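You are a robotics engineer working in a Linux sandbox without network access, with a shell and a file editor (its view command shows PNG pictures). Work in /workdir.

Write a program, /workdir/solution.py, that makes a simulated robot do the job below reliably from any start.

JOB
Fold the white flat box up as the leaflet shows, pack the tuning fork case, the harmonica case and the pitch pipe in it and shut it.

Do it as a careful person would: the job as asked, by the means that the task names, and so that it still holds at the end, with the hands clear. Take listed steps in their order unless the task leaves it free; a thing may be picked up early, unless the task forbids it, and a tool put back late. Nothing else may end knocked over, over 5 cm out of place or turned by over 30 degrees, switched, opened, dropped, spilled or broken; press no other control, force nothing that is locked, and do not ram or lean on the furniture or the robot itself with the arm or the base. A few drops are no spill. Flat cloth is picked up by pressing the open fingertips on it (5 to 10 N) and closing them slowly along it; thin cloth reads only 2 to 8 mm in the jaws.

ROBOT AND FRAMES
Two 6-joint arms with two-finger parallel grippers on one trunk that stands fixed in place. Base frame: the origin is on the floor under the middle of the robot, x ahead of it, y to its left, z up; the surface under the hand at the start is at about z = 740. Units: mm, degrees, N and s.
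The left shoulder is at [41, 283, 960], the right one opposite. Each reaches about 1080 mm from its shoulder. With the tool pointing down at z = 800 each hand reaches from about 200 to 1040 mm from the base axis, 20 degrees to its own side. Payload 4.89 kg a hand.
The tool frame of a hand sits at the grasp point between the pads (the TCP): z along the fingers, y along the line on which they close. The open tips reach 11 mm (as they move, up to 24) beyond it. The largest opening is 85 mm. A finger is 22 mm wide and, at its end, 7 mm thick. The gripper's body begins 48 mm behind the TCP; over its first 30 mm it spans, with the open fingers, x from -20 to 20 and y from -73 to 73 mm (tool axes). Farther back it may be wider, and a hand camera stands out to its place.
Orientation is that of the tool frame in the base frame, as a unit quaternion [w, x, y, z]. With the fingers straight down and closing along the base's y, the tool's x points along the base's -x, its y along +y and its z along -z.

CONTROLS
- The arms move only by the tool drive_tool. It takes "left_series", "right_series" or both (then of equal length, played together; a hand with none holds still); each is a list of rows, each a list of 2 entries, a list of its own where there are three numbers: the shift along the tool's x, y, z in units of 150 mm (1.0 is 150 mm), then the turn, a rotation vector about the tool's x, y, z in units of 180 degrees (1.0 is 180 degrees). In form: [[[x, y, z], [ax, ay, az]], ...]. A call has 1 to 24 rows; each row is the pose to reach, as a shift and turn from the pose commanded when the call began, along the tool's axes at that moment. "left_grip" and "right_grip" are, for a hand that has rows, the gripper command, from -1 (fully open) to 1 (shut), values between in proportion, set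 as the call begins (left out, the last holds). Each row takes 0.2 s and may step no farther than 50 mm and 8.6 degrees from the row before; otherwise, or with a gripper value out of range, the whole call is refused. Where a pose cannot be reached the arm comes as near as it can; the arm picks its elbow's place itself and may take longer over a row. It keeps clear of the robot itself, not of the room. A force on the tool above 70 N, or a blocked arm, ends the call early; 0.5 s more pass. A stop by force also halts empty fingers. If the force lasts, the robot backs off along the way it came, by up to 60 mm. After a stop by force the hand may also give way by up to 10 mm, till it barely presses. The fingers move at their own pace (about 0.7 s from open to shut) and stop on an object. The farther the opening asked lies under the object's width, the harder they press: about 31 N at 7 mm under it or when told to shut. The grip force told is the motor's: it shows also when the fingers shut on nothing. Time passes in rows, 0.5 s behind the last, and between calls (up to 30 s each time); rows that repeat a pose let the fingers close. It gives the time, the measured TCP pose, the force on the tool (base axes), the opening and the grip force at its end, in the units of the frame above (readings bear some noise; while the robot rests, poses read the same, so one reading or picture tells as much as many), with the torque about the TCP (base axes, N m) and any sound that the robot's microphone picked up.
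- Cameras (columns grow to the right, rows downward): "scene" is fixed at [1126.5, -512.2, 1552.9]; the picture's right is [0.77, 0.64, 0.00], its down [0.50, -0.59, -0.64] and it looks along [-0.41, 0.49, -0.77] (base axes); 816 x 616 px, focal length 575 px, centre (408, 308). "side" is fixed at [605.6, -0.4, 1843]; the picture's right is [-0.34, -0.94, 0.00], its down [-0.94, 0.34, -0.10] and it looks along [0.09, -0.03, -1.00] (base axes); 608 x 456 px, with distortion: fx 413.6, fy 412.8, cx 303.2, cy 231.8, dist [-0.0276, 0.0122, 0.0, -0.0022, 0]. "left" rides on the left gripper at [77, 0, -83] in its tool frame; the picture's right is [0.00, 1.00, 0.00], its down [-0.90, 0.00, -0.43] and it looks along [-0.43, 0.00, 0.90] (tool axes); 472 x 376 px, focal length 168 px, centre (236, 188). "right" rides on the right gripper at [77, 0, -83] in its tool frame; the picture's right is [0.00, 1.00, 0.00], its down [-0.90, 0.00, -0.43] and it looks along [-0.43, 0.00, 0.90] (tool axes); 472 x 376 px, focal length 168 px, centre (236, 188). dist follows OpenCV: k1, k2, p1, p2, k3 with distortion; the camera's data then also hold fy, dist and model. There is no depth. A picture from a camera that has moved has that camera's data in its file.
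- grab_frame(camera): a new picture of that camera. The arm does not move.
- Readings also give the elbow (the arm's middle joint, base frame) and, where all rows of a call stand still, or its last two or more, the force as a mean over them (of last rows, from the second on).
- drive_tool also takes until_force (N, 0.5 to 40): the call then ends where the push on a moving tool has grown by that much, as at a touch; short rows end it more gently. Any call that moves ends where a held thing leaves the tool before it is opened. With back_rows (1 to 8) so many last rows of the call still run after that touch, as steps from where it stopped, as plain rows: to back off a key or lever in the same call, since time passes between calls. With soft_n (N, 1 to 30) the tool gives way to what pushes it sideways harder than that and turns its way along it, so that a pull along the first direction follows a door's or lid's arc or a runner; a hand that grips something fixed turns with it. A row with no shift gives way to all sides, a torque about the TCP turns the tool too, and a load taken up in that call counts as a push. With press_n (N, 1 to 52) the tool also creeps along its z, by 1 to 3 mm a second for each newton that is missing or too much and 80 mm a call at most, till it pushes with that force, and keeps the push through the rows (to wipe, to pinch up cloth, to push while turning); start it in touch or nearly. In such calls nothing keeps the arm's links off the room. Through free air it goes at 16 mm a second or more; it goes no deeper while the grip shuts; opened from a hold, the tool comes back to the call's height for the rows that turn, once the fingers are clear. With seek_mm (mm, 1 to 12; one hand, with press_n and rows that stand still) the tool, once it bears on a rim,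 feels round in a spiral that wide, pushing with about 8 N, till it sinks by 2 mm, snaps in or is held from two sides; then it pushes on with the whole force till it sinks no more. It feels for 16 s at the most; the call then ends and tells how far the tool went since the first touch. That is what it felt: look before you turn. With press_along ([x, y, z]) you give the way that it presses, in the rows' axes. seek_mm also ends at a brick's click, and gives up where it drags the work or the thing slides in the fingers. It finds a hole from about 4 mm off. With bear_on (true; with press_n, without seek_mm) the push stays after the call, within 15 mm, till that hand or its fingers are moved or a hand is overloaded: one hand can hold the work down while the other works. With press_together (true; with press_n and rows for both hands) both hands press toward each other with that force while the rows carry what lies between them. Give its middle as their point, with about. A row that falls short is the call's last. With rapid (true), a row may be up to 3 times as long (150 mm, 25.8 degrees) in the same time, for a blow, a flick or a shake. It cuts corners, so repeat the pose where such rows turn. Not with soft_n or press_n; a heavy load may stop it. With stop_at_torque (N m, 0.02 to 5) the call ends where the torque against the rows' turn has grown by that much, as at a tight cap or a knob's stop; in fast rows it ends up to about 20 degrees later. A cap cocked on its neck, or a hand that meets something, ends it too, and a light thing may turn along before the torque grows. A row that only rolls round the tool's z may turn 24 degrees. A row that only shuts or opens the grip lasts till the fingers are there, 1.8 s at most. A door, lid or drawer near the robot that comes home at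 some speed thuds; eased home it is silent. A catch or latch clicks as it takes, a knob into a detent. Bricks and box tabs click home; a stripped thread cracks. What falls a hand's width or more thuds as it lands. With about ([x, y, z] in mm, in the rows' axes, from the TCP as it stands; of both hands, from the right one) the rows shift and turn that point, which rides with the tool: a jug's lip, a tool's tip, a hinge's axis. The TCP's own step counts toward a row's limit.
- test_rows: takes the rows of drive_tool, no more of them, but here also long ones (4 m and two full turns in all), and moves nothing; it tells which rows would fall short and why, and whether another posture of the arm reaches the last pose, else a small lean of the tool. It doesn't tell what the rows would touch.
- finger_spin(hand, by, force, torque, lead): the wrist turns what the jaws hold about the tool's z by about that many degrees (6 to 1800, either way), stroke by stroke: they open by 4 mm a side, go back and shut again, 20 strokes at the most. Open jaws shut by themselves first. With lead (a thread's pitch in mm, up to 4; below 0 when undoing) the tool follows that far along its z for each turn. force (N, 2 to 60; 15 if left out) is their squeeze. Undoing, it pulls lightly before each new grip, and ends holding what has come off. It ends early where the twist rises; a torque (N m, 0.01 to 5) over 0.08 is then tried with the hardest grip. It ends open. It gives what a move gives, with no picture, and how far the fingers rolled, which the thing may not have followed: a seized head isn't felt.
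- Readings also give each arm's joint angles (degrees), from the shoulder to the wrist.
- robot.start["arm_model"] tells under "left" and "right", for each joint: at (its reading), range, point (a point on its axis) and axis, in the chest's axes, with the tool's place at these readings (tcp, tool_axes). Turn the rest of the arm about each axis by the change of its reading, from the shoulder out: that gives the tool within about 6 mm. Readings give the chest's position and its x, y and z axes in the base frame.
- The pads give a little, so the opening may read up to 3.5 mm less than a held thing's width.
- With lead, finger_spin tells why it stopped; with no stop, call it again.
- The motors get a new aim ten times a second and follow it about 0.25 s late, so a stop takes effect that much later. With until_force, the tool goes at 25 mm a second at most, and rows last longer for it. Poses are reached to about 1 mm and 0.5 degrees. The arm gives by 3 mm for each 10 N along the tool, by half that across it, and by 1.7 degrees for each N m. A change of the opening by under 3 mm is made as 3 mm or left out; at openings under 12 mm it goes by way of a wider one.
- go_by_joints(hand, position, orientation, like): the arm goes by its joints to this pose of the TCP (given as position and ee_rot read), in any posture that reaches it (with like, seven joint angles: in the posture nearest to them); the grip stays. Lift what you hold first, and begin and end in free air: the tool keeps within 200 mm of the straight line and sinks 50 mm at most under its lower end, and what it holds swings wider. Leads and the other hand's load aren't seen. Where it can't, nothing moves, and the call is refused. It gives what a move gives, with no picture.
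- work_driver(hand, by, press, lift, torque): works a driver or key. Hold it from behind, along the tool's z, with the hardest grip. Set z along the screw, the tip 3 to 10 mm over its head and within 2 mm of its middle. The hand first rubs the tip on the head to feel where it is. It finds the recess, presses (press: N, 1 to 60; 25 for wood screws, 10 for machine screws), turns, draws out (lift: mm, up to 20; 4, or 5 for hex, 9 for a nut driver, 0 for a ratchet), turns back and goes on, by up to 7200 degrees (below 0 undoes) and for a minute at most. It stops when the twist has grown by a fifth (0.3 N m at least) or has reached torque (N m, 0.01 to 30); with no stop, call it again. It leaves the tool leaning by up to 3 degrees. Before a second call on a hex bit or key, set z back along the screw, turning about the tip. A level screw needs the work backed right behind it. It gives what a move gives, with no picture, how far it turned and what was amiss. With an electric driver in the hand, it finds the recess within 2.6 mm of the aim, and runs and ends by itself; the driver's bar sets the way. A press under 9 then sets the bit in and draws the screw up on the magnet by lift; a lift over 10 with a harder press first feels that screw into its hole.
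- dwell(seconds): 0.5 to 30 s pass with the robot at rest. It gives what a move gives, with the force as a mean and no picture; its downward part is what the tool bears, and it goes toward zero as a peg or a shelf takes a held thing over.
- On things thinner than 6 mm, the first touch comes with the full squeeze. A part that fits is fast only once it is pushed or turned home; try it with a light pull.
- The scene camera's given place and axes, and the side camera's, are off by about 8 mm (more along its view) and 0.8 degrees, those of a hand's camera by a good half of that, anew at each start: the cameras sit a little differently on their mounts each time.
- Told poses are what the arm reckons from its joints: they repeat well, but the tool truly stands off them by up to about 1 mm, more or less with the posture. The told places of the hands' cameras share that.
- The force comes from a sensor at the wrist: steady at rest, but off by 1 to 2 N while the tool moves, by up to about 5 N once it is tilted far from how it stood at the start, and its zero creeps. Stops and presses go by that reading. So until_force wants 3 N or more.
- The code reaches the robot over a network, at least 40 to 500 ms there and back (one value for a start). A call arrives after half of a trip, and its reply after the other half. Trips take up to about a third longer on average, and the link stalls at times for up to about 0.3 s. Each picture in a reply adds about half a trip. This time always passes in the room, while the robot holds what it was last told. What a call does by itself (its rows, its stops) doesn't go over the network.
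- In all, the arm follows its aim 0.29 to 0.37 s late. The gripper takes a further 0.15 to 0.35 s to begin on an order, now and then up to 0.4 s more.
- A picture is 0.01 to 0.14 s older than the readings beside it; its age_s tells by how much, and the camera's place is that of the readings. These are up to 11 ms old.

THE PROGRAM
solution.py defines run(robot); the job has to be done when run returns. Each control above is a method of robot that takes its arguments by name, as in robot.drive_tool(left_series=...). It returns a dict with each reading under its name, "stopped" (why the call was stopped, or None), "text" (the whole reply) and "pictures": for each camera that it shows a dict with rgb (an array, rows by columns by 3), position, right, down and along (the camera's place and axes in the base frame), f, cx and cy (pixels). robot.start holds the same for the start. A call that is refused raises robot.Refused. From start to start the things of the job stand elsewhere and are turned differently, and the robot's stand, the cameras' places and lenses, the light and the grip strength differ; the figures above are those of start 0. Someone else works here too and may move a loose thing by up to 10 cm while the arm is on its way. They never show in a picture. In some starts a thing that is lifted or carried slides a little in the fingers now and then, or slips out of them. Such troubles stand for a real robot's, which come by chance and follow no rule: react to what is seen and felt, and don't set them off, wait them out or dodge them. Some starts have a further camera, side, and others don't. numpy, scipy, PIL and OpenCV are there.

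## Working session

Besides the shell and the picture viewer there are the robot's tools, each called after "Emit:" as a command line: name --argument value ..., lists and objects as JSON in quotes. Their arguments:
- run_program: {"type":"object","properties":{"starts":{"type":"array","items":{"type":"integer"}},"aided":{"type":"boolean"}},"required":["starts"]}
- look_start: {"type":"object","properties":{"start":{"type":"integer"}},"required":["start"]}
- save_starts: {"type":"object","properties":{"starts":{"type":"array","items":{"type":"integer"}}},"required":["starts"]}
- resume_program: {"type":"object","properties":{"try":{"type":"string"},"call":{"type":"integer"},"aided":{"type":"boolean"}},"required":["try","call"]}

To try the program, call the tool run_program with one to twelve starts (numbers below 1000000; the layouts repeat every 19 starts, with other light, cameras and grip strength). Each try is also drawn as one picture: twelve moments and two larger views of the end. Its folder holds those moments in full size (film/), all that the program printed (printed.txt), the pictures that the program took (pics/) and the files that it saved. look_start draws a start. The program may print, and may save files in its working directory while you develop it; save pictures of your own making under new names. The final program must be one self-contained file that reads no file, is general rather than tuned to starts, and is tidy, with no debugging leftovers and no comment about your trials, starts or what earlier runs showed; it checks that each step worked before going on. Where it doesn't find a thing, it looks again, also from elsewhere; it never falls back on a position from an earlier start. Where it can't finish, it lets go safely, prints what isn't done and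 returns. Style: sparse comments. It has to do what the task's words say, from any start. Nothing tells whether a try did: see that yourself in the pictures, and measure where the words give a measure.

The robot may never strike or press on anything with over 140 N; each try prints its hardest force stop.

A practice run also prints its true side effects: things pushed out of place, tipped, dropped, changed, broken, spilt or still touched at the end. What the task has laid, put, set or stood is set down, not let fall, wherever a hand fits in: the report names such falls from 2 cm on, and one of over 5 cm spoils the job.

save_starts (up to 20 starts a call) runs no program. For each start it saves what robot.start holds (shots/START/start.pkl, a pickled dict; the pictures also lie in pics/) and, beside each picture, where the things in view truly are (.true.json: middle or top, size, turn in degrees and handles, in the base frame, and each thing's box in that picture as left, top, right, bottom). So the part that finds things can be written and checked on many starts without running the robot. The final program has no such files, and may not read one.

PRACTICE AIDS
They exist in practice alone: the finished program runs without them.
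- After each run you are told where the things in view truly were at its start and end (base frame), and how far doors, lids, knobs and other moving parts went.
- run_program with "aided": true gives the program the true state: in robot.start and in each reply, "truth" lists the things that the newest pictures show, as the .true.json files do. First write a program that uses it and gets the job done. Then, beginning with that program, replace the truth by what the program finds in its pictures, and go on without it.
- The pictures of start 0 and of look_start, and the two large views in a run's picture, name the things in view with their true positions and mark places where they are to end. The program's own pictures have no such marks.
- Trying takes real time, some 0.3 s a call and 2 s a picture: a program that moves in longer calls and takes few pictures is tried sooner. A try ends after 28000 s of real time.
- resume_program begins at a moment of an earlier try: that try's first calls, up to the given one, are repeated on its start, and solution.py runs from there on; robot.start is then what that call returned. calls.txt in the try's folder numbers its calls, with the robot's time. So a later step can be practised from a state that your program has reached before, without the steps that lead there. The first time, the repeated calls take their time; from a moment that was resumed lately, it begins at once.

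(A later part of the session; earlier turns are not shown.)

Emit:
run_program --starts '[200,201,202,203,204,205,206,207,208,209,210,211]' --aided false

```text
start 200: the program ran to its end; ended at 473 s after 274 calls; force stops 0; side effects: none; picture: runs/038_start200/film.png
truly, at the start (base frame, mm): white flat box middle [649.0, -17.0, 741.0], turned -15.0 degrees; tuning fork case middle [699.0, 382.0, 750.0], turned 119.0 degrees; white flat box inside top [649.0, -15.0, 743.0], turned -15.0 degrees; harmonica case middle [569.0, -386.0, 752.0], turned -131.0 degrees; pitch pipe middle [712.0, -326.0, 749.0], turned 158.0 degrees; white flat box left back ear middle [560.0, 116.0, 741.0], turned to 0.0 degrees (shut 90.0, open 0.0); white flat box left lid wing middle [597.0, 214.0, 741.0], turned to 0.0 degrees (shut 90.0, open 0.0); white flat box inner wall middle [607.0, -171.0, 741.0], turned to 0.0 degrees (shut 90.0, open 0.0); white flat box back wall middle [676.0, 85.0, 741.0], turned to -0.0 degrees (shut 90.0, open 0.0); white flat box lid middle [703.0, 182.0, 741.0], turned to 0.0 degrees (shut 90.0, open 0.0); white flat box wall top middle [614.0, -145.0, 741.0], turned to -0.0 degrees (shut 90.0, open 0.0); white flat box left side middle [532.0, 15.0, 741.0], turned to 0.0 degrees (shut 90.0, open 0.0); white flat box front wall middle [621.0, -119.0, 741.0], turned to -0.0 degrees (shut 90.0, open 0.0); white flat box left front ear middle [504.0, -89.0, 741.0], turned to -0.0 degrees (shut 90.0, open 0.0); white flat box lid flap middle [728.0, 275.0, 741.0], turned to 0.0 degrees (shut 90.0, open 0.0); white flat box right front ear middle [737.0, -152.0, 741.0], turned to -0.0 degrees (shut 90.0, open 0.0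)
truly, at the end (base frame, mm): white flat box middle [555.0, -21.0, 741.0], turned -1.0 degrees; tuning fork case middle [542.0, 32.0, 753.0], turned 179.0 degrees; white flat box inside top [555.0, -19.0, 743.0], turned -1.0 degrees; pitch pipe middle [609.0, -22.0, 752.0], turned 133.0 degrees; white flat box wall top middle [553.0, -99.0, 790.0], turned to 88.6 degrees (shut 90.0, open 0.0); white flat box right front ear middle [620.0, -100.0, 766.0], turned to 89.6 degrees (shut 90.0, open 0.0); white flat box front wall middle [553.0, -102.0, 766.0], turned to 89.4 degrees (shut 90.0, open 0.0); white flat box inner wall middle [553.0, -95.0, 766.0], turned to 90.6 degrees (shut 90.0, open 0.0); white flat box lid flap middle [553.0, -91.0, 763.0], turned to 84.7 degrees (shut 90.0, open 0.0); white flat box left front ear middle [486.0, -97.0, 766.0], turned to 89.6 degrees (shut 90.0, open 0.0); white flat box back wall middle [556.0, 62.0, 766.0], turned to 87.5 degrees (shut 90.0, open 0.0); white flat box right back ear middle [626.0, 56.0, 766.0], turned to 89.4 degrees (shut 90.0, open 0.0); white flat box left back ear middle [487.0, 59.0, 765.0], turned to 89.4 degrees (shut 90.0, open 0.0); white flat box lid middle [555.0, -14.0, 786.0], turned to 94.9 degrees (shut 90.0, open 0.0); white flat box right side middle [651.0, -23.0, 766.0], turned to 89.8 degrees (shut 90.0, open 0.0); white flat box right lid wing middle [647.0, -18.0, 768.0], turned to 89.4 degrees (shut 90.0, open 0.0)
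truly, parts that move: white flat box left back ear turns from 90 (shut) to 0 (open) degrees: 0 at the start, -78.9 to 172 on the way, 89.4 at the end; white flat box left lid wing turns from 90 (shut) to 0 (open) degrees: 0 at the start, 0 to 172 on the way, 89.3 at the end; white flat box inner wall turns from 90 (shut) to 0 (open) degrees: 0 at the start, -0.6 to 109 on the way, 90.6 at the end; white flat box back wall turns from 90 (shut) to 0 (open) degrees: -0 at the start, -0.1 to 90.6 on the way, 87.5 at the end; white flat box lid turns from 90 (shut) to 0 (open) degrees: 0 at the start, -0.9 to 95 on the way, 94.9 at the end; white flat box wall top turns from 90 (shut) to 0 (open) degrees: -0 at the start, -0.1 to 98.5 on the way, 88.6 at the end; white flat box left side turns from 90 (shut) to 0 (open) degrees: 0 at the start, -1.2 to 161.4 on the way, 89.9 at the end; white flat box front wall turns from 90 (shut) to 0 (open) degrees: -0 at the start, -0 to 91 on the way, 89.4 at the end
  ! #190 pack:822/carry:768/bring:757 ['stopped in row 5 (left hand): the held thing left the tool; the commanded pose is now the measured one']
  slipped
The box is folded, packed and shut.
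end #274 t473 cpu 11

start 201: the program ran to its end; ended at 540 s after 293 calls; force stops 0; side effects: none; picture: runs/038_start201/film.png
truly, at the start (base frame, mm): white flat box middle [626.0, -86.0, 741.0], turned 7.0 degrees; tuning fork case middle [589.0, 314.0, 750.0], turned -156.0 degrees; white flat box inside top [625.0, -84.0, 743.0], turned 7.0 degrees; harmonica case middle [631.0, -410.0, 752.0], turned -2.0 degrees; pitch pipe middle [814.0, -390.0, 749.0], turned -133.0 degrees; white flat box inner wall middle [644.0, -245.0, 741.0], turned to 0.0 degrees (shut 90.0, open 0.0); white flat box left front ear middle [518.0, -206.0, 741.0], turned to -0.0 degrees (shut 90.0, open 0.0); white flat box left lid wing middle [492.0, 110.0, 741.0], turned to 0.0 degrees (shut 90.0, open 0.0); white flat box lid middle [602.0, 119.0, 741.0], turned to 0.0 degrees (shut 90.0, open 0.0); white flat box wall top middle [641.0, -218.0, 741.0], turned to -0.0 degrees (shut 90.0, open 0.0); white flat box lid flap middle [591.0, 214.0, 741.0], turned to 0.0 degrees (shut 90.0, open 0.0); white flat box front wall middle [638.0, -191.0, 741.0], turned to -0.0 degrees (shut 90.0, open 0.0); white flat box back wall middle [614.0, 19.0, 741.0], turned to -0.0 degrees (shut 90.0, open 0.0); white flat box left back ear middle [494.0, 5.0, 741.0], turned to 0.0 degrees (shut 90.0, open 0.0); white flat box right lid wing middle [712.0, 135.0, 741.0], turned to 0.0 degrees (shut 90.0, open 0.0); white flat box left side middle [506.0, -100.0, 741.0], turned to 0.0 degrees (shut 90.0, open 0.0)
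truly, at the end (base frame, mm): white flat box middle [558.0, -81.0, 741.0], turned 0.0 degrees; tuning fork case middle [545.0, -29.0, 753.0], turned -180.0 degrees; white flat box inside top [558.0, -79.0, 743.0], turned 0.0 degrees; harmonica case middle [526.0, -107.0, 755.0], turned 1.0 degrees; pitch pipe middle [612.0, -79.0, 752.0], turned -158.0 degrees; white flat box wall top middle [559.0, -160.0, 790.0], turned to 87.1 degrees (shut 90.0, open 0.0); white flat box front wall middle [559.0, -163.0, 766.0], turned to 89.4 degrees (shut 90.0, open 0.0); white flat box right front ear middle [626.0, -159.0, 765.0], turned to 89.6 degrees (shut 90.0, open 0.0); white flat box inner wall middle [559.0, -156.0, 766.0], turned to 92.0 degrees (shut 90.0, open 0.0); white flat box lid flap middle [559.0, -151.0, 763.0], turned to 84.8 degrees (shut 90.0, open 0.0); white flat box left front ear middle [492.0, -160.0, 765.0], turned to 89.6 degrees (shut 90.0, open 0.0); white flat box lid middle [558.0, -74.0, 786.0], turned to 94.9 degrees (shut 90.0, open 0.0); white flat box right side middle [655.0, -80.0, 766.0], turned to 90.1 degrees (shut 90.0, open 0.0); white flat box right lid wing middle [650.0, -76.0, 768.0], turned to 90.2 degrees (shut 90.0, open 0.0); white flat box left side middle [462.0, -82.0, 766.0], turned to 90.4 degrees (shut 90.0, open 0.0); white flat box left lid wing middle [466.0, -77.0, 768.0], turned to 89.8 degrees (shut 90.0, open 0.0)
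truly, parts that move: white flat box inner wall turns from 90 (shut) to 0 (open) degrees: 0 at the start, -3.7 to 108 on the way, 92 at the end; white flat box left front ear turns from 90 (shut) to 0 (open) degrees: -0 at the start, -78.9 to 144.8 on the way, 89.6 at the end; white flat box left lid wing turns from 90 (shut) to 0 (open) degrees: 0 at the start, -0.1 to 172 on the way, 89.8 at the end; white flat box lid turns from 90 (shut) to 0 (open) degrees: 0 at the start, -0.9 to 95 on the way, 94.9 at the end; white flat box wall top turns from 90 (shut) to 0 (open) degrees: -0 at the start, -0.1 to 98.7 on the way, 87.1 at the end; white flat box lid flap turns from 90 (shut) to 0 (open) degrees: 0 at the start, 0 to 112.6 on the way, 84.8 at the end; white flat box front wall turns from 90 (shut) to 0 (open) degrees: -0 at the start, -0 to 91 on the way, 89.4 at the end; white flat box back wall turns from 90 (shut) to 0 (open) degrees: -0 at the start, -0.1 to 90.6 on the way, 87.5 at the end
The box is folded, packed and shut.
end #293 t540 cpu 12

start 202: the program ran to its end; ended at 497 s after 276 calls; force stops 0; side effects: none; picture: runs/038_start202/film.png
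truly, at the start (base frame, mm): white flat box middle [651.0, 56.0, 741.0], turned 158.0 degrees; tuning fork case middle [744.0, 345.0, 750.0], turned -178.0 degrees; white flat box inside top [651.0, 54.0, 743.0], turned 158.0 degrees; harmonica case middle [672.0, -348.0, 752.0], turned -60.0 degrees; pitch pipe middle [783.0, -339.0, 749.0], turned -75.0 degrees; white flat box inner wall middle [712.0, 204.0, 741.0], turned to -0.0 degrees (shut 90.0, open 0.0); white flat box wall top middle [702.0, 179.0, 741.0], turned to -0.0 degrees (shut 90.0, open 0.0); white flat box right front ear middle [581.0, 201.0, 741.0], turned to -0.0 degrees (shut 90.0, open 0.0); white flat box front wall middle [691.0, 154.0, 741.0], turned to -0.0 degrees (shut 90.0, open 0.0); white flat box right side middle [540.0, 102.0, 741.0], turned to 0.0 degrees (shut 90.0, open 0.0); white flat box left front ear middle [804.0, 109.0, 741.0], turned to -0.0 degrees (shut 90.0, open 0.0); white flat box left lid wing middle [674.0, -180.0, 741.0], turned to 0.0 degrees (shut 90.0, open 0.0); white flat box left side middle [763.0, 10.0, 741.0], turned to 0.0 degrees (shut 90.0, open 0.0); white flat box lid flap middle [536.0, -224.0, 741.0], turned to 0.0 degrees (shut 90.0, open 0.0); white flat box right back ear middle [500.0, 4.0, 741.0], turned to 0.0 degrees (shut 90.0, open 0.0); flat box leaflet middle [990.0, 117.0, 873.0], turned -81.0 degrees
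truly, at the end (base frame, mm): white flat box middle [613.0, 74.0, 741.0], turned -180.0 degrees; tuning fork case middle [599.0, 22.0, 753.0], turned -180.0 degrees; white flat box inside top [613.0, 72.0, 743.0], turned -180.0 degrees; harmonica case middle [583.0, 98.0, 755.0], turned 0.0 degrees; pitch pipe middle [668.0, 70.0, 752.0], turned -50.0 degrees; white flat box wall top middle [613.0, 152.0, 790.0], turned to 88.1 degrees (shut 90.0, open 0.0); white flat box front wall middle [613.0, 156.0, 766.0], turned to 89.4 degrees (shut 90.0, open 0.0); white flat box inner wall middle [613.0, 148.0, 766.0], turned to 91.0 degrees (shut 90.0, open 0.0); white flat box right front ear middle [545.0, 152.0, 766.0], turned to 89.6 degrees (shut 90.0, open 0.0); white flat box lid flap middle [613.0, 144.0, 763.0], turned to 84.7 degrees (shut 90.0, open 0.0); white flat box left front ear middle [680.0, 152.0, 766.0], turned to 89.6 degrees (shut 90.0, open 0.0); white flat box lid middle [613.0, 67.0, 786.0], turned to 94.9 degrees (shut 90.0, open 0.0); white flat box right side middle [516.0, 74.0, 766.0], turned to 89.8 degrees (shut 90.0, open 0.0); white flat box right lid wing middle [521.0, 69.0, 768.0], turned to 89.0 degrees (shut 90.0, open 0.0); white flat box left side middle [710.0, 74.0, 766.0], turned to 89.7 degrees (shut 90.0, open 0.0); white flat box left lid wing middle [705.0, 69.0, 768.0], turned to 89.5 degrees (shut 90.0, open 0.0)
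truly, parts that move: white flat box inner wall turns from 90 (shut) to 0 (open) degrees: -0 at the start, -0 to 108.7 on the way, 91 at the end; white flat box wall top turns from 90 (shut) to 0 (open) degrees: -0 at the start, -0.1 to 98.5 on the way, 88.1 at the end; white flat box right front ear turns from 90 (shut) to 0 (open) degrees: -0 at the start, -78.7 to 144.7 on the way, 89.6 at the end; white flat box front wall turns from 90 (shut) to 0 (open) degrees: -0 at the start, -0 to 91.2 on the way, 89.4 at the end; white flat box right side turns from 90 (shut) to 0 (open) degrees: 0 at the start, -1.1 to 161.2 on the way, 89.8 at the end; white flat box left front ear turns from 90 (shut) to 0 (open) degrees: -0 at the start, -71.7 to 144.9 on the way, 89.6 at the end; white flat box left lid wing turns from 90 (shut) to 0 (open) degrees: 0 at the start, 0 to 172 on the way, 89.5 at the end; white flat box left side turns from 90 (shut) to 0 (open) degrees: 0 at the start, 0 to 160.2 on the way, 89.7 at the end
The box is folded, packed and shut.
end #276 t497 cpu 12

start 203: the program ran to its end; ended at 541 s after 276 calls; force stops 0; side effects: none; picture: runs/038_start203/film.png
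truly, at the start (base frame, mm): white flat box middle [755.0, -45.0, 741.0], turned 8.0 degrees; tuning fork case middle [769.0, 392.0, 750.0], turned -100.0 degrees; white flat box inside top [755.0, -43.0, 743.0], turned 8.0 degrees; harmonica case middle [716.0, -313.0, 752.0], turned -62.0 degrees; pitch pipe middle [832.0, -331.0, 749.0], turned -161.0 degrees; white flat box left front ear middle [651.0, -169.0, 741.0], turned to -0.0 degrees (shut 90.0, open 0.0); white flat box left lid wing middle [616.0, 146.0, 741.0], turned to 0.0 degrees (shut 90.0, open 0.0); white flat box lid flap middle [712.0, 254.0, 741.0], turned to 0.0 degrees (shut 90.0, open 0.0); white flat box lid middle [726.0, 159.0, 741.0], turned to 0.0 degrees (shut 90.0, open 0.0); white flat box left side middle [636.0, -62.0, 741.0], turned to 0.0 degrees (shut 90.0, open 0.0); white flat box left back ear middle [621.0, 42.0, 741.0], turned to 0.0 degrees (shut 90.0, open 0.0); white flat box inner wall middle [778.0, -204.0, 741.0], turned to 0.0 degrees (shut 90.0, open 0.0); white flat box wall top middle [774.0, -177.0, 741.0], turned to -0.0 degrees (shut 90.0, open 0.0); white flat box back wall middle [740.0, 60.0, 741.0], turned to -0.0 degrees (shut 90.0, open 0.0); white flat box front wall middle [770.0, -150.0, 741.0], turned to -0.0 degrees (shut 90.0, open 0.0); white flat box right lid wing middle [834.0, 178.0, 741.0], turned to 0.0 degrees (shut 90.0, open 0.0)
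truly, at the end (base frame, mm): white flat box middle [606.0, -30.0, 741.0], turned 1.0 degrees; tuning fork case middle [592.0, 21.0, 753.0], turned -179.0 degrees; white flat box inside top [606.0, -29.0, 743.0], turned 1.0 degrees; harmonica case middle [575.0, -58.0, 755.0], turned 1.0 degrees; pitch pipe middle [660.0, -29.0, 752.0], turned 175.0 degrees; white flat box wall top middle [608.0, -109.0, 790.0], turned to 88.0 degrees (shut 90.0, open 0.0); white flat box front wall middle [608.0, -112.0, 766.0], turned to 89.4 degrees (shut 90.0, open 0.0); white flat box inner wall middle [608.0, -105.0, 766.0], turned to 91.1 degrees (shut 90.0, open 0.0); white flat box left front ear middle [540.0, -110.0, 765.0], turned to 89.6 degrees (shut 90.0, open 0.0); white flat box lid flap middle [607.0, -100.0, 763.0], turned to 84.7 degrees (shut 90.0, open 0.0); white flat box right front ear middle [675.0, -108.0, 765.0], turned to 89.6 degrees (shut 90.0, open 0.0); white flat box back wall middle [605.0, 52.0, 766.0], turned to 87.5 degrees (shut 90.0, open 0.0); white flat box left back ear middle [536.0, 47.0, 765.0], turned to 89.4 degrees (shut 90.0, open 0.0); white flat box right back ear middle [675.0, 49.0, 765.0], turned to 89.4 degrees (shut 90.0, open 0.0); white flat box lid middle [606.0, -23.0, 786.0], turned to 94.9 degrees (shut 90.0, open 0.0); white flat box left side middle [510.0, -32.0, 766.0], turned to 90.2 degrees (shut 90.0, open 0.0)
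truly, parts that move: white flat box left front ear turns from 90 (shut) to 0 (open) degrees: -0 at the start, -78.9 to 144.5 on the way, 89.6 at the end; white flat box left lid wing turns from 90 (shut) to 0 (open) degrees: 0 at the start, -0.1 to 172 on the way, 89.9 at the end; white flat box lid flap turns from 90 (shut) to 0 (open) degrees: 0 at the start, 0 to 114 on the way, 84.7 at the end; white flat box lid turns from 90 (shut) to 0 (open) degrees: 0 at the start, -0.8 to 95 on the way, 94.9 at the end; white flat box left side turns from 90 (shut) to 0 (open) degrees: 0 at the start, -1.3 to 161.5 on the way, 90.2 at the end; white flat box left back ear turns from 90 (shut) to 0 (open) degrees: 0 at the start, -78.9 to 172 on the way, 89.4 at the end; white flat box inner wall turns from 90 (shut) to 0 (open) degrees: 0 at the start, 0 to 108.6 on the way, 91.1 at the end; white flat box wall top turns from 90 (shut) to 0 (open) degrees: -0 at the start, -0.1 to 98.6 on the way, 88 at the end
The box is folded, packed and shut.
end #276 t541 cpu 12

start 204: the program ran to its end; ended at 679 s after 305 calls; force stops 0; side effects: none; picture: runs/038_start204/film.png
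truly, at the start (base frame, mm): white flat box middle [728.0, -148.0, 741.0], turned 33.0 degrees; tuning fork case middle [697.0, 410.0, 750.0], turned -81.0 degrees; white flat box inside top [727.0, -146.0, 743.0], turned 33.0 degrees; harmonica case middle [692.0, -453.0, 752.0], turned -82.0 degrees; pitch pipe middle [859.0, -472.0, 749.0], turned 59.0 degrees; white flat box lid flap middle [563.0, 106.0, 741.0], turned to 0.0 degrees (shut 90.0, open 0.0); white flat box lid middle [615.0, 25.0, 741.0], turned to 0.0 degrees (shut 90.0, open 0.0); white flat box left lid wing middle [521.0, -32.0, 741.0], turned to 0.0 degrees (shut 90.0, open 0.0); white flat box right lid wing middle [706.0, 88.0, 741.0], turned to 0.0 degrees (shut 90.0, open 0.0); white flat box back wall middle [670.0, -59.0, 741.0], turned to -0.0 degrees (shut 90.0, open 0.0); white flat box left back ear middle [570.0, -125.0, 741.0], turned to 0.0 degrees (shut 90.0, open 0.0); white flat box right back ear middle [772.0, 6.0, 741.0], turned to 0.0 degrees (shut 90.0, open 0.0); white flat box left front ear middle [686.0, -303.0, 741.0], turned to -0.0 degrees (shut 90.0, open 0.0); white flat box left side middle [627.0, -213.0, 741.0], turned to 0.0 degrees (shut 90.0, open 0.0); white flat box right side middle [829.0, -82.0, 741.0], turned to 0.0 degrees (shut 90.0, open 0.0); white flat box front wall middle [786.0, -236.0, 741.0], turned to -0.0 degrees (shut 90.0, open 0.0)
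truly, at the end (base frame, mm): white flat box middle [611.0, -86.0, 741.0], turned 0.0 degrees; tuning fork case middle [597.0, -34.0, 753.0], turned 0.0 degrees; white flat box inside top [611.0, -85.0, 743.0], turned 0.0 degrees; harmonica case middle [579.0, -113.0, 755.0], turned 0.0 degrees; pitch pipe middle [665.0, -85.0, 752.0], turned 34.0 degrees; white flat box wall top middle [611.0, -165.0, 790.0], turned to 87.8 degrees (shut 90.0, open 0.0); white flat box front wall middle [611.0, -168.0, 766.0], turned to 89.4 degrees (shut 90.0, open 0.0); white flat box inner wall middle [611.0, -161.0, 766.0], turned to 91.3 degrees (shut 90.0, open 0.0); white flat box left front ear middle [544.0, -165.0, 766.0], turned to 89.6 degrees (shut 90.0, open 0.0); white flat box lid flap middle [611.0, -157.0, 763.0], turned to 84.8 degrees (shut 90.0, open 0.0); white flat box right front ear middle [678.0, -165.0, 766.0], turned to 89.6 degrees (shut 90.0, open 0.0); white flat box lid middle [611.0, -79.0, 786.0], turned to 94.9 degrees (shut 90.0, open 0.0); white flat box left side middle [514.0, -86.0, 766.0], turned to 89.9 degrees (shut 90.0, open 0.0); white flat box left lid wing middle [519.0, -82.0, 768.0], turned to 90.6 degrees (shut 90.0, open 0.0); white flat box right side middle [708.0, -86.0, 766.0], turned to 89.7 degrees (shut 90.0, open 0.0); white flat box right lid wing middle [703.0, -82.0, 768.0], turned to 90.9 degrees (shut 90.0, open 0.0)
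truly, parts that move: white flat box lid flap turns from 90 (shut) to 0 (open) degrees: 0 at the start, -0.1 to 113.6 on the way, 84.8 at the end; white flat box lid turns from 90 (shut) to 0 (open) degrees: 0 at the start, -1.1 to 95 on the way, 94.9 at the end; white flat box left lid wing turns from 90 (shut) to 0 (open) degrees: 0 at the start, 0 to 172 on the way, 90.6 at the end; white flat box right lid wing turns from 90 (shut) to 0 (open) degrees: 0 at the start, 0 to 172 on the way, 90.9 at the end; white flat box back wall turns from 90 (shut) to 0 (open) degrees: -0 at the start, -0.1 to 90.6 on the way, 87.5 at the end; white flat box left back ear turns from 90 (shut) to 0 (open) degrees: 0 at the start, -78.9 to 172 on the way, 89.4 at the end; white flat box right back ear turns from 90 (shut) to 0 (open) degrees: 0 at the start, -74.6 to 172 on the way, 89.4 at the end; white flat box left front ear turns from 90 (shut) to 0 (open) degrees: -0 at the start, -78.9 to 144.4 on the way, 89.6 at the end
  fold (96.5, -25) gave 0.5 False
  fold (0, 282.6) gave -0.3 False
The box is folded, packed and shut.
end #305 t678 cpu 12

start 205: the program ran to its end; ended at 467 s after 272 calls; force stops 0; side effects: none; picture: runs/038_start205/film.png
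truly, at the start (base frame, mm): white flat box middle [747.0, -39.0, 741.0], turned 12.0 degrees; tuning fork case middle [679.0, 365.0, 750.0], turned 150.0 degrees; white flat box inside top [747.0, -38.0, 743.0], turned 12.0 degrees; harmonica case middle [703.0, -300.0, 752.0], turned -176.0 degrees; pitch pipe middle [877.0, -371.0, 749.0], turned -166.0 degrees; white flat box left front ear middle [652.0, -170.0, 741.0], turned to -0.0 degrees (shut 90.0, open 0.0); white flat box left lid wing middle [595.0, 142.0, 741.0], turned to 0.0 degrees (shut 90.0, open 0.0); white flat box lid flap middle [684.0, 256.0, 741.0], turned to 0.0 degrees (shut 90.0, open 0.0); white flat box inner wall middle [781.0, -196.0, 741.0], turned to 0.0 degrees (shut 90.0, open 0.0); white flat box left side middle [629.0, -65.0, 741.0], turned to 0.0 degrees (shut 90.0, open 0.0); white flat box left back ear middle [607.0, 38.0, 741.0], turned to 0.0 degrees (shut 90.0, open 0.0); white flat box lid middle [704.0, 162.0, 741.0], turned to 0.0 degrees (shut 90.0, open 0.0); white flat box wall top middle [775.0, -169.0, 741.0], turned to -0.0 degrees (shut 90.0, open 0.0); white flat box front wall middle [769.0, -143.0, 741.0], turned to -0.0 degrees (shut 90.0, open 0.0); white flat box back wall middle [725.0, 64.0, 741.0], turned to -0.0 degrees (shut 90.0, open 0.0); white flat box right lid wing middle [811.0, 189.0, 741.0], turned to 0.0 degrees (shut 90.0, open 0.0)
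truly, at the end (base frame, mm): white flat box middle [664.0, -40.0, 741.0], turned 1.0 degrees; tuning fork case middle [649.0, 12.0, 753.0], turned -178.0 degrees; white flat box inside top [664.0, -38.0, 743.0], turned 1.0 degrees; harmonica case middle [632.0, -66.0, 755.0], turned -179.0 degrees; pitch pipe middle [718.0, -36.0, 752.0], turned 170.0 degrees; white flat box wall top middle [666.0, -118.0, 790.0], turned to 87.5 degrees (shut 90.0, open 0.0); white flat box left front ear middle [599.0, -120.0, 765.0], turned to 89.6 degrees (shut 90.0, open 0.0); white flat box front wall middle [666.0, -122.0, 766.0], turned to 89.4 degrees (shut 90.0, open 0.0); white flat box inner wall middle [666.0, -115.0, 766.0], turned to 91.7 degrees (shut 90.0, open 0.0); white flat box lid flap middle [666.0, -110.0, 763.0], turned to 84.7 degrees (shut 90.0, open 0.0); white flat box right front ear middle [734.0, -117.0, 766.0], turned to 89.6 degrees (shut 90.0, open 0.0); white flat box left side middle [568.0, -42.0, 766.0], turned to 90.1 degrees (shut 90.0, open 0.0); white flat box lid middle [664.0, -33.0, 786.0], turned to 94.9 degrees (shut 90.0, open 0.0); white flat box left back ear middle [593.0, 37.0, 765.0], turned to 89.4 degrees (shut 90.0, open 0.0); white flat box back wall middle [662.0, 43.0, 766.0], turned to 87.5 degrees (shut 90.0, open 0.0); white flat box left lid wing middle [571.0, -37.0, 768.0], turned to 88.0 degrees (shut 90.0, open 0.0)
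truly, parts that move: white flat box left front ear turns from 90 (shut) to 0 (open) degrees: -0 at the start, -77.5 to 145.2 on the way, 89.6 at the end; white flat box left lid wing turns from 90 (shut) to 0 (open) degrees: 0 at the start, 0 to 170 on the way, 88 at the end; white flat box lid flap turns from 90 (shut) to 0 (open) degrees: 0 at the start, 0 to 112.3 on the way, 84.7 at the end; white flat box inner wall turns from 90 (shut) to 0 (open) degrees: 0 at the start, 0 to 107.7 on the way, 91.7 at the end; white flat box left side turns from 90 (shut) to 0 (open) degrees: 0 at the start, -0.1 to 160.9 on the way, 90.1 at the end; white flat box left back ear turns from 90 (shut) to 0 (open) degrees: 0 at the start, -77.4 to 172 on the way, 89.4 at the end; white flat box lid turns from 90 (shut) to 0 (open) degrees: 0 at the start, -0.9 to 95 on the way, 94.9 at the end; white flat box wall top turns from 90 (shut) to 0 (open) degrees: -0 at the start, -0.1 to 98.6 on the way, 87.5 at the end
The box is folded, packed and shut.
end #272 t467 cpu 10

start 206: the program ran to its end; ended at 534 s after 277 calls; force stops 0; side effects: none; picture: runs/038_start206/film.png
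truly, at the start (base frame, mm): white flat box middle [692.0, 88.0, 741.0], turned -158.0 degrees; tuning fork case middle [834.0, 394.0, 750.0], turned 114.0 degrees; white flat box inside top [693.0, 87.0, 743.0], turned -158.0 degrees; harmonica case middle [972.0, -353.0, 752.0], turned -104.0 degrees; pitch pipe middle [803.0, -354.0, 749.0], turned 147.0 degrees; white flat box inner wall middle [631.0, 236.0, 741.0], turned to 0.0 degrees (shut 90.0, open 0.0); white flat box wall top middle [641.0, 212.0, 741.0], turned to -0.0 degrees (shut 90.0, open 0.0); white flat box front wall middle [652.0, 186.0, 741.0], turned to -0.0 degrees (shut 90.0, open 0.0); white flat box right front ear middle [540.0, 142.0, 741.0], turned to -0.0 degrees (shut 90.0, open 0.0); white flat box left front ear middle [762.0, 234.0, 741.0], turned to -0.0 degrees (shut 90.0, open 0.0); white flat box right side middle [580.0, 42.0, 741.0], turned to 0.0 degrees (shut 90.0, open 0.0); white flat box left side middle [804.0, 134.0, 741.0], turned to 0.0 degrees (shut 90.0, open 0.0); white flat box back wall middle [732.0, -9.0, 741.0], turned to -0.0 degrees (shut 90.0, open 0.0); white flat box right back ear middle [621.0, -55.0, 741.0], turned to 0.0 degrees (shut 90.0, open 0.0); white flat box left back ear middle [843.0, 37.0, 741.0], turned to 0.0 degrees (shut 90.0, open 0.0); white flat box right lid wing middle [670.0, -147.0, 741.0], turned to 0.0 degrees (shut 90.0, open 0.0)
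truly, at the end (base frame, mm): white flat box middle [662.0, 82.0, 741.0], turned -180.0 degrees; tuning fork case middle [651.0, 30.0, 753.0], turned -180.0 degrees; white flat box inside top [662.0, 80.0, 743.0], turned -180.0 degrees; harmonica case middle [632.0, 108.0, 755.0], turned 180.0 degrees; pitch pipe middle [716.0, 80.0, 752.0], turned 172.0 degrees; white flat box wall top middle [662.0, 160.0, 790.0], turned to 88.0 degrees (shut 90.0, open 0.0); white flat box right front ear middle [595.0, 160.0, 766.0], turned to 89.6 degrees (shut 90.0, open 0.0); white flat box front wall middle [662.0, 164.0, 766.0], turned to 89.4 degrees (shut 90.0, open 0.0); white flat box inner wall middle [662.0, 157.0, 766.0], turned to 91.1 degrees (shut 90.0, open 0.0); white flat box lid flap middle [662.0, 152.0, 763.0], turned to 84.8 degrees (shut 90.0, open 0.0); white flat box left front ear middle [730.0, 160.0, 766.0], turned to 89.6 degrees (shut 90.0, open 0.0); white flat box lid middle [662.0, 75.0, 786.0], turned to 94.9 degrees (shut 90.0, open 0.0); white flat box right side middle [566.0, 82.0, 766.0], turned to 90.0 degrees (shut 90.0, open 0.0); white flat box right lid wing middle [570.0, 77.0, 768.0], turned to 89.7 degrees (shut 90.0, open 0.0); white flat box left side middle [759.0, 82.0, 766.0], turned to 89.7 degrees (shut 90.0, open 0.0); white flat box left lid wing middle [755.0, 77.0, 768.0], turned to 89.9 degrees (shut 90.0, open 0.0)
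truly, parts that move: white flat box inner wall turns from 90 (shut) to 0 (open) degrees: 0 at the start, -0.5 to 108.4 on the way, 91.1 at the end; white flat box wall top turns from 90 (shut) to 0 (open) degrees: -0 at the start, -0.1 to 98.5 on the way, 88 at the end; white flat box front wall turns from 90 (shut) to 0 (open) degrees: -0 at the start, -0 to 91.2 on the way, 89.4 at the end; white flat box right front ear turns from 90 (shut) to 0 (open) degrees: -0 at the start, -78.5 to 144.8 on the way, 89.6 at the end; white flat box left front ear turns from 90 (shut) to 0 (open) degrees: -0 at the start, -71.2 to 144.9 on the way, 89.6 at the end; white flat box right side turns from 90 (shut) to 0 (open) degrees: 0 at the start, -0.9 to 161.2 on the way, 90 at the end; white flat box left side turns from 90 (shut) to 0 (open) degrees: 0 at the start, 0 to 160.2 on the way, 89.7 at the end; white flat box back wall turns from 90 (shut) to 0 (open) degrees: -0 at the start, -0.1 to 90.6 on the way, 87.5 at the end
The box is folded, packed and shut.
end #277 t534 cpu 11

start 207: the program ran to its end; ended at 533 s after 298 calls; force stops 0; side effects: none; picture: runs/038_start207/film.png
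truly, at the start (base frame, mm): white flat box middle [839.0, -138.0, 741.0], turned 30.0 degrees; tuning fork case middle [830.0, 258.0, 750.0], turned 172.0 degrees; white flat box inside top [838.0, -137.0, 743.0], turned 30.0 degrees; harmonica case middle [712.0, -384.0, 752.0], turned 68.0 degrees; pitch pipe middle [805.0, -430.0, 749.0], turned 140.0 degrees; white flat box lid flap middle [688.0, 124.0, 741.0], turned to 0.0 degrees (shut 90.0, open 0.0); white flat box left lid wing middle [638.0, -12.0, 741.0], turned to 0.0 degrees (shut 90.0, open 0.0); white flat box lid middle [736.0, 41.0, 741.0], turned to 0.0 degrees (shut 90.0, open 0.0); white flat box left side middle [734.0, -198.0, 741.0], turned to 0.0 degrees (shut 90.0, open 0.0); white flat box left front ear middle [788.0, -291.0, 741.0], turned to -0.0 degrees (shut 90.0, open 0.0); white flat box left back ear middle [682.0, -107.0, 741.0], turned to 0.0 degrees (shut 90.0, open 0.0); white flat box right lid wing middle [830.0, 98.0, 741.0], turned to 0.0 degrees (shut 90.0, open 0.0); white flat box back wall middle [786.0, -46.0, 741.0], turned to -0.0 degrees (shut 90.0, open 0.0)
truly, at the end (base frame, mm): white flat box middle [709.0, -85.0, 741.0], turned 0.0 degrees; tuning fork case middle [698.0, -33.0, 753.0], turned 180.0 degrees; white flat box inside top [709.0, -83.0, 743.0], turned 0.0 degrees; harmonica case middle [679.0, -110.0, 755.0], turned 0.0 degrees; pitch pipe middle [762.0, -83.0, 752.0], turned 114.0 degrees; white flat box left front ear middle [641.0, -163.0, 765.0], turned to 89.6 degrees (shut 90.0, open 0.0); white flat box wall top middle [708.0, -163.0, 790.0], turned to 88.6 degrees (shut 90.0, open 0.0); white flat box front wall middle [708.0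, -167.0, 766.0], turned to 89.4 degrees (shut 90.0, open 0.0); white flat box inner wall middle [708.0, -160.0, 766.0], turned to 90.5 degrees (shut 90.0, open 0.0); white flat box lid flap middle [708.0, -155.0, 763.0], turned to 84.7 degrees (shut 90.0, open 0.0); white flat box right front ear middle [776.0, -164.0, 766.0], turned to 89.6 degrees (shut 90.0, open 0.0); white flat box left side middle [612.0, -84.0, 766.0], turned to 90.3 degrees (shut 90.0, open 0.0); white flat box left lid wing middle [616.0, -80.0, 768.0], turned to 89.3 degrees (shut 90.0, open 0.0); white flat box lid middle [709.0, -78.0, 786.0], turned to 94.9 degrees (shut 90.0, open 0.0); white flat box right lid wing middle [801.0, -80.0, 768.0], turned to 89.5 degrees (shut 90.0, open 0.0); white flat box right side middle [805.0, -85.0, 766.0], turned to 89.7 degrees (shut 90.0, open 0.0)
truly, parts that move: white flat box lid flap turns from 90 (shut) to 0 (open) degrees: 0 at the start, -0.1 to 112.5 on the way, 84.7 at the end; white flat box left lid wing turns from 90 (shut) to 0 (open) degrees: 0 at the start, 0 to 172 on the way, 89.3 at the end; white flat box lid turns from 90 (shut) to 0 (open) degrees: 0 at the start, -0.8 to 95 on the way, 94.9 at the end; white flat box left side turns from 90 (shut) to 0 (open) degrees: 0 at the start, -1.2 to 161.1 on the way, 90.3 at the end; white flat box left front ear turns from 90 (shut) to 0 (open) degrees: -0 at the start, -78.1 to 146.9 on the way, 89.6 at the end; white flat box left back ear turns from 90 (shut) to 0 (open) degrees: 0 at the start, -78 to 172 on the way, 89.4 at the end; white flat box right lid wing turns from 90 (shut) to 0 (open) degrees: 0 at the start, 0 to 172 on the way, 89.5 at the end; white flat box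 back wall turns from 90 (shut) to 0 (open) degrees: -0 at the start, -0.1 to 90.6 on the way, 87.5 at the end
The box is folded, packed and shut.
end #298 t533 cpu 11

start 208: the program ran to its end; ended at 629 s after 293 calls; force stops 0; side effects: none; picture: runs/038_start208/film.png
truly, at the start (base frame, mm): white flat box middle [621.0, 124.0, 741.0], turned -165.0 degrees; tuning fork case middle [794.0, 427.0, 750.0], turned 116.0 degrees; white flat box inside top [622.0, 123.0, 743.0], turned -165.0 degrees; harmonica case middle [620.0, -300.0, 752.0], turned -79.0 degrees; pitch pipe middle [857.0, -231.0, 749.0], turned -31.0 degrees; white flat box inner wall middle [580.0, 279.0, 741.0], turned to 0.0 degrees (shut 90.0, open 0.0); white flat box wall top middle [587.0, 253.0, 741.0], turned to -0.0 degrees (shut 90.0, open 0.0); white flat box front wall middle [594.0, 227.0, 741.0], turned to -0.0 degrees (shut 90.0, open 0.0); white flat box right lid wing middle [569.0, -107.0, 741.0], turned to 0.0 degrees (shut 90.0, open 0.0); white flat box left front ear middle [710.0, 260.0, 741.0], turned to -0.0 degrees (shut 90.0, open 0.0); white flat box right back ear middle [532.0, -9.0, 741.0], turned to 0.0 degrees (shut 90.0, open 0.0); white flat box lid middle [675.0, -75.0, 741.0], turned to 0.0 degrees (shut 90.0, open 0.0); white flat box lid flap middle [700.0, -167.0, 741.0], turned to 0.0 degrees (shut 90.0, open 0.0); white flat box right front ear middle [477.0, 197.0, 741.0], turned to -0.0 degrees (shut 90.0, open 0.0); white flat box left side middle [738.0, 156.0, 741.0], turned to 0.0 degrees (shut 90.0, open 0.0); white flat box back wall middle [649.0, 22.0, 741.0], turned to -0.0 degrees (shut 90.0, open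 0.0)
truly, at the end (base frame, mm): white flat box middle [556.0, 76.0, 741.0], turned -180.0 degrees; tuning fork case middle [540.0, 24.0, 753.0], turned -180.0 degrees; white flat box inside top [556.0, 74.0, 743.0], turned -180.0 degrees; harmonica case middle [524.0, 100.0, 755.0], turned 0.0 degrees; pitch pipe middle [610.0, 75.0, 752.0], turned -5.0 degrees; white flat box wall top middle [555.0, 154.0, 790.0], turned to 87.6 degrees (shut 90.0, open 0.0); white flat box left front ear middle [622.0, 155.0, 766.0], turned to 89.6 degrees (shut 90.0, open 0.0); white flat box front wall middle [555.0, 158.0, 766.0], turned to 89.4 degrees (shut 90.0, open 0.0); white flat box inner wall middle [555.0, 151.0, 766.0], turned to 91.5 degrees (shut 90.0, open 0.0); white flat box lid flap middle [555.0, 146.0, 763.0], turned to 84.8 degrees (shut 90.0, open 0.0); white flat box right front ear middle [488.0, 154.0, 765.0], turned to 89.6 degrees (shut 90.0, open 0.0); white flat box lid middle [556.0, 69.0, 786.0], turned to 94.9 degrees (shut 90.0, open 0.0); white flat box left side middle [652.0, 76.0, 766.0], turned to 89.9 degrees (shut 90.0, open 0.0); white flat box left lid wing middle [647.0, 72.0, 768.0], turned to 91.0 degrees (shut 90.0, open 0.0); white flat box right side middle [459.0, 75.0, 766.0], turned to 90.1 degrees (shut 90.0, open 0.0); white flat box right lid wing middle [464.0, 70.0, 768.0], turned to 89.9 degrees (shut 90.0, open 0.0)
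truly, parts that move: white flat box inner wall turns from 90 (shut) to 0 (open) degrees: 0 at the start, -1.5 to 108.5 on the way, 91.5 at the end; white flat box wall top turns from 90 (shut) to 0 (open) degrees: -0 at the start, -0.1 to 98.5 on the way, 87.6 at the end; white flat box front wall turns from 90 (shut) to 0 (open) degrees: -0 at the start, -0 to 90.9 on the way, 89.4 at the end; white flat box right lid wing turns from 90 (shut) to 0 (open) degrees: 0 at the start, -0.1 to 172 on the way, 89.9 at the end; white flat box left front ear turns from 90 (shut) to 0 (open) degrees: -0 at the start, -75.8 to 145.1 on the way, 89.6 at the end; white flat box right back ear turns from 90 (shut) to 0 (open) degrees: 0 at the start, -78.8 to 172 on the way, 89.4 at the end; white flat box lid turns from 90 (shut) to 0 (open) degrees: 0 at the start, -1 to 95 on the way, 94.9 at the end; white flat box lid flap turns from 90 (shut) to 0 (open) degrees: 0 at the start, 0 to 112.5 on the way, 84.8 at the end
  take missed
The box is folded, packed and shut.
end #293 t628 cpu 14

start 209: the program ran to its end; ended at 630 s after 295 calls; force stops 0; side effects: none; picture: runs/038_start209/film.png
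truly, at the start (base frame, mm): white flat box middle [808.0, -11.0, 741.0], turned 2.0 degrees; tuning fork case middle [805.0, 409.0, 750.0], turned 58.0 degrees; white flat box inside top [808.0, -9.0, 743.0], turned 2.0 degrees; harmonica case middle [864.0, -349.0, 752.0], turned -27.0 degrees; pitch pipe middle [667.0, -214.0, 749.0], turned 57.0 degrees; white flat box left lid wing middle [689.0, 194.0, 741.0], turned to 0.0 degrees (shut 90.0, open 0.0); white flat box lid flap middle [796.0, 291.0, 741.0], turned to 0.0 degrees (shut 90.0, open 0.0); white flat box lid middle [800.0, 195.0, 741.0], turned to 0.0 degrees (shut 90.0, open 0.0); white flat box left back ear middle [683.0, 89.0, 741.0], turned to 0.0 degrees (shut 90.0, open 0.0); white flat box back wall middle [804.0, 95.0, 741.0], turned to -0.0 degrees (shut 90.0, open 0.0); white flat box right lid wing middle [910.0, 203.0, 741.0], turned to 0.0 degrees (shut 90.0, open 0.0); white flat box inner wall middle [815.0, -171.0, 741.0], turned to 0.0 degrees (shut 90.0, open 0.0); white flat box left front ear middle [692.0, -123.0, 741.0], turned to -0.0 degrees (shut 90.0, open 0.0); white flat box wall top middle [814.0, -144.0, 741.0], turned to -0.0 degrees (shut 90.0, open 0.0); white flat box left side middle [688.0, -16.0, 741.0], turned to 0.0 degrees (shut 90.0, open 0.0); white flat box front wall middle [813.0, -117.0, 741.0], turned to -0.0 degrees (shut 90.0, open 0.0)
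truly, at the end (base frame, mm): white flat box middle [704.0, -22.0, 741.0], turned -1.0 degrees; tuning fork case middle [690.0, 31.0, 753.0], turned -1.0 degrees; white flat box inside top [704.0, -20.0, 743.0], turned -1.0 degrees; harmonica case middle [678.0, -47.0, 755.0], turned -1.0 degrees; pitch pipe middle [759.0, -20.0, 752.0], turned 33.0 degrees; white flat box left front ear middle [636.0, -99.0, 765.0], turned to 89.6 degrees (shut 90.0, open 0.0); white flat box wall top middle [703.0, -100.0, 790.0], turned to 88.6 degrees (shut 90.0, open 0.0); white flat box front wall middle [703.0, -103.0, 766.0], turned to 89.4 degrees (shut 90.0, open 0.0); white flat box inner wall middle [703.0, -96.0, 766.0], turned to 90.5 degrees (shut 90.0, open 0.0); white flat box lid flap middle [704.0, -92.0, 763.0], turned to 84.8 degrees (shut 90.0, open 0.0); white flat box left back ear middle [636.0, 58.0, 765.0], turned to 89.5 degrees (shut 90.0, open 0.0); white flat box right front ear middle [771.0, -101.0, 766.0], turned to 89.6 degrees (shut 90.0, open 0.0); white flat box back wall middle [705.0, 61.0, 766.0], turned to 87.5 degrees (shut 90.0, open 0.0); white flat box left side middle [608.0, -21.0, 766.0], turned to 90.5 degrees (shut 90.0, open 0.0); white flat box left lid wing middle [613.0, -16.0, 768.0], turned to 90.9 degrees (shut 90.0, open 0.0); white flat box lid middle [704.0, -15.0, 786.0], turned to 94.9 degrees (shut 90.0, open 0.0)
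truly, parts that move: white flat box left lid wing turns from 90 (shut) to 0 (open) degrees: 0 at the start, -0.2 to 172 on the way, 90.9 at the end; white flat box lid flap turns from 90 (shut) to 0 (open) degrees: 0 at the start, 0 to 113.2 on the way, 84.8 at the end; white flat box lid turns from 90 (shut) to 0 (open) degrees: 0 at the start, -0.8 to 95 on the way, 94.9 at the end; white flat box left back ear turns from 90 (shut) to 0 (open) degrees: 0 at the start, -78.4 to 172 on the way, 89.5 at the end; white flat box back wall turns from 90 (shut) to 0 (open) degrees: -0 at the start, -0.1 to 90.7 on the way, 87.5 at the end; white flat box right lid wing turns from 90 (shut) to 0 (open) degrees: 0 at the start, 0 to 172 on the way, 91.1 at the end; white flat box inner wall turns from 90 (shut) to 0 (open) degrees: 0 at the start, 0 to 108.2 on the way, 90.5 at the end; white flat box left front ear turns from 90 (shut) to 0 (open) degrees: -0 at the start, -78.5 to 146.4 on the way, 89.6 at the end
The box is folded, packed and shut.
end #295 t630 cpu 13

start 210: the program ran to its end; ended at 637 s after 285 calls; force stops 0; side effects: none; picture: runs/038_start210/film.png
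truly, at the start (base frame, mm): white flat box middle [793.0, -28.0, 741.0], turned 26.0 degrees; tuning fork case middle [794.0, 371.0, 750.0], turned 103.0 degrees; white flat box inside top [792.0, -26.0, 743.0], turned 26.0 degrees; harmonica case middle [737.0, -357.0, 752.0], turned 173.0 degrees; pitch pipe middle [1031.0, -286.0, 749.0], turned -126.0 degrees; white flat box left lid wing middle [601.0, 111.0, 741.0], turned to 0.0 degrees (shut 90.0, open 0.0); white flat box left back ear middle [638.0, 13.0, 741.0], turned to 0.0 degrees (shut 90.0, open 0.0); white flat box lid flap middle [658.0, 243.0, 741.0], turned to 0.0 degrees (shut 90.0, open 0.0); white flat box lid middle [701.0, 157.0, 741.0], turned to -0.0 degrees (shut 90.0, open 0.0); white flat box back wall middle [746.0, 67.0, 741.0], turned to -0.0 degrees (shut 90.0, open 0.0); white flat box left front ear middle [733.0, -178.0, 741.0], turned to -0.0 degrees (shut 90.0, open 0.0); white flat box left side middle [685.0, -81.0, 741.0], turned to 0.0 degrees (shut 90.0, open 0.0); white flat box right lid wing middle [799.0, 209.0, 741.0], turned to 0.0 degrees (shut 90.0, open 0.0); white flat box right back ear middle [854.0, 120.0, 741.0], turned to 0.0 degrees (shut 90.0, open 0.0)
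truly, at the end (base frame, mm): white flat box middle [714.0, -65.0, 741.0], turned 0.0 degrees; tuning fork case middle [700.0, -13.0, 753.0], turned 180.0 degrees; white flat box inside top [714.0, -63.0, 743.0], turned 0.0 degrees; harmonica case middle [682.0, -91.0, 755.0], turned 180.0 degrees; pitch pipe middle [767.0, -64.0, 752.0], turned -151.0 degrees; white flat box lid flap middle [715.0, 228.0, 758.0], turned to 57.7 degrees (shut 90.0, open 0.0); white flat box left lid wing middle [623.0, 145.0, 760.0], turned to 91.9 degrees (shut 90.0, open 0.0); white flat box left front ear middle [647.0, -143.0, 765.0], turned to 89.6 degrees (shut 90.0, open 0.0); white flat box wall top middle [714.0, -143.0, 790.0], turned to 88.9 degrees (shut 90.0, open 0.0); white flat box front wall middle [714.0, -147.0, 766.0], turned to 89.4 degrees (shut 90.0, open 0.0); white flat box inner wall middle [714.0, -139.0, 766.0], turned to 90.2 degrees (shut 90.0, open 0.0); white flat box lid middle [715.0, 142.0, 742.0], turned to -0.0 degrees (shut 90.0, open 0.0); white flat box right front ear middle [781.0, -143.0, 766.0], turned to 89.6 degrees (shut 90.0, open 0.0); white flat box left side middle [618.0, -64.0, 766.0], turned to 90.3 degrees (shut 90.0, open 0.0); white flat box right lid wing middle [806.0, 144.0, 760.0], turned to 92.1 degrees (shut 90.0, open 0.0); white flat box left back ear middle [645.0, 11.0, 765.0], turned to 95.2 degrees (shut 90.0, open 0.0)
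truly, parts that move: white flat box left lid wing turns from 90 (shut) to 0 (open) degrees: 0 at the start, 0 to 172 on the way, 91.9 at the end; white flat box left back ear turns from 90 (shut) to 0 (open) degrees: 0 at the start, -77.2 to 172 on the way, 95.2 at the end; white flat box lid flap turns from 90 (shut) to 0 (open) degrees: 0 at the start, 0 to 112.2 on the way, 57.7 at the end; white flat box lid turns from 90 (shut) to 0 (open) degrees: -0 at the start, -0.1 to 0.1 on the way, -0 at the end; white flat box back wall turns from 90 (shut) to 0 (open) degrees: -0 at the start, -0.1 to 0.3 on the way, 0 at the end; white flat box left front ear turns from 90 (shut) to 0 (open) degrees: -0 at the start, -77.2 to 144.8 on the way, 89.6 at the end; white flat box left side turns from 90 (shut) to 0 (open) degrees: 0 at the start, -0.2 to 160.9 on the way, 90.3 at the end; white flat box right lid wing turns from 90 (shut) to 0 (open) degrees: 0 at the start, 0 to 172 on the way, 92.1 at the end
  take missed
Stopped: the pitch pipe was not found. Not done: pack the things, raise the back wall, shut the lid
end #285 t636 cpu 13

start 211: the program ran to its end; ended at 567 s after 275 calls; force stops 0; side effects: none; picture: runs/038_start211/film.png
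truly, at the start (base frame, mm): white flat box middle [616.0, 74.0, 741.0], turned 179.0 degrees; tuning fork case middle [705.0, 345.0, 750.0], turned 167.0 degrees; white flat box inside top [616.0, 72.0, 743.0], turned 179.0 degrees; harmonica case middle [853.0, -453.0, 752.0], turned 176.0 degrees; pitch pipe middle [597.0, -407.0, 749.0], turned 2.0 degrees; white flat box wall top middle [618.0, 207.0, 741.0], turned to -0.0 degrees (shut 90.0, open 0.0); white flat box front wall middle [618.0, 179.0, 741.0], turned to -0.0 degrees (shut 90.0, open 0.0); white flat box inner wall middle [618.0, 234.0, 741.0], turned to 0.0 degrees (shut 90.0, open 0.0); white flat box left front ear middle [738.0, 179.0, 741.0], turned to -0.0 degrees (shut 90.0, open 0.0); white flat box right front ear middle [497.0, 183.0, 741.0], turned to -0.0 degrees (shut 90.0, open 0.0); white flat box left side middle [737.0, 72.0, 741.0], turned to 0.0 degrees (shut 90.0, open 0.0); white flat box right side middle [495.0, 75.0, 741.0], turned to 0.0 degrees (shut 90.0, open 0.0); white flat box lid flap middle [611.0, -229.0, 741.0], turned to 0.0 degrees (shut 90.0, open 0.0); white flat box back wall middle [614.0, -32.0, 741.0], turned to -0.0 degrees (shut 90.0, open 0.0); white flat box right lid wing middle [502.0, -134.0, 741.0], turned to 0.0 degrees (shut 90.0, open 0.0); white flat box lid middle [613.0, -133.0, 741.0], turned to 0.0 degrees (shut 90.0, open 0.0)
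truly, at the end (base frame, mm): white flat box middle [552.0, 69.0, 741.0], turned 180.0 degrees; tuning fork case middle [538.0, 18.0, 753.0], turned 180.0 degrees; white flat box inside top [552.0, 67.0, 743.0], turned 180.0 degrees; harmonica case middle [520.0, 96.0, 755.0], turned 179.0 degrees; pitch pipe middle [607.0, 68.0, 752.0], turned 27.0 degrees; white flat box wall top middle [552.0, 148.0, 790.0], turned to 88.5 degrees (shut 90.0, open 0.0); white flat box left front ear middle [619.0, 148.0, 766.0], turned to 89.6 degrees (shut 90.0, open 0.0); white flat box front wall middle [552.0, 151.0, 766.0], turned to 89.4 degrees (shut 90.0, open 0.0); white flat box inner wall middle [552.0, 144.0, 766.0], turned to 90.7 degrees (shut 90.0, open 0.0); white flat box lid flap middle [552.0, 139.0, 763.0], turned to 84.7 degrees (shut 90.0, open 0.0); white flat box right front ear middle [485.0, 148.0, 765.0], turned to 89.6 degrees (shut 90.0, open 0.0); white flat box lid middle [552.0, 62.0, 786.0], turned to 94.9 degrees (shut 90.0, open 0.0); white flat box left side middle [648.0, 69.0, 766.0], turned to 89.9 degrees (shut 90.0, open 0.0); white flat box left lid wing middle [643.0, 64.0, 768.0], turned to 90.7 degrees (shut 90.0, open 0.0); white flat box right side middle [455.0, 69.0, 766.0], turned to 90.1 degrees (shut 90.0, open 0.0); white flat box right lid wing middle [459.0, 65.0, 768.0], turned to 89.6 degrees (shut 90.0, open 0.0)
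truly, parts that move: white flat box wall top turns from 90 (shut) to 0 (open) degrees: -0 at the start, -0.1 to 98.5 on the way, 88.5 at the end; white flat box front wall turns from 90 (shut) to 0 (open) degrees: -0 at the start, -0 to 91 on the way, 89.4 at the end; white flat box inner wall turns from 90 (shut) to 0 (open) degrees: 0 at the start, -1.4 to 108.2 on the way, 90.7 at the end; white flat box left front ear turns from 90 (shut) to 0 (open) degrees: -0 at the start, -75.8 to 144.9 on the way, 89.6 at the end; white flat box right front ear turns from 90 (shut) to 0 (open) degrees: -0 at the start, -78.9 to 145 on the way, 89.6 at the end; white flat box left side turns from 90 (shut) to 0 (open) degrees: 0 at the start, 0 to 160.8 on the way, 89.9 at the end; white flat box right side turns from 90 (shut) to 0 (open) degrees: 0 at the start, -2 to 161.4 on the way, 90.1 at the end; white flat box lid flap turns from 90 (shut) to 0 (open) degrees: 0 at the start, 0 to 112.8 on the way, 84.7 at the end
The box is folded, packed and shut.
end #275 t567 cpu 11
```

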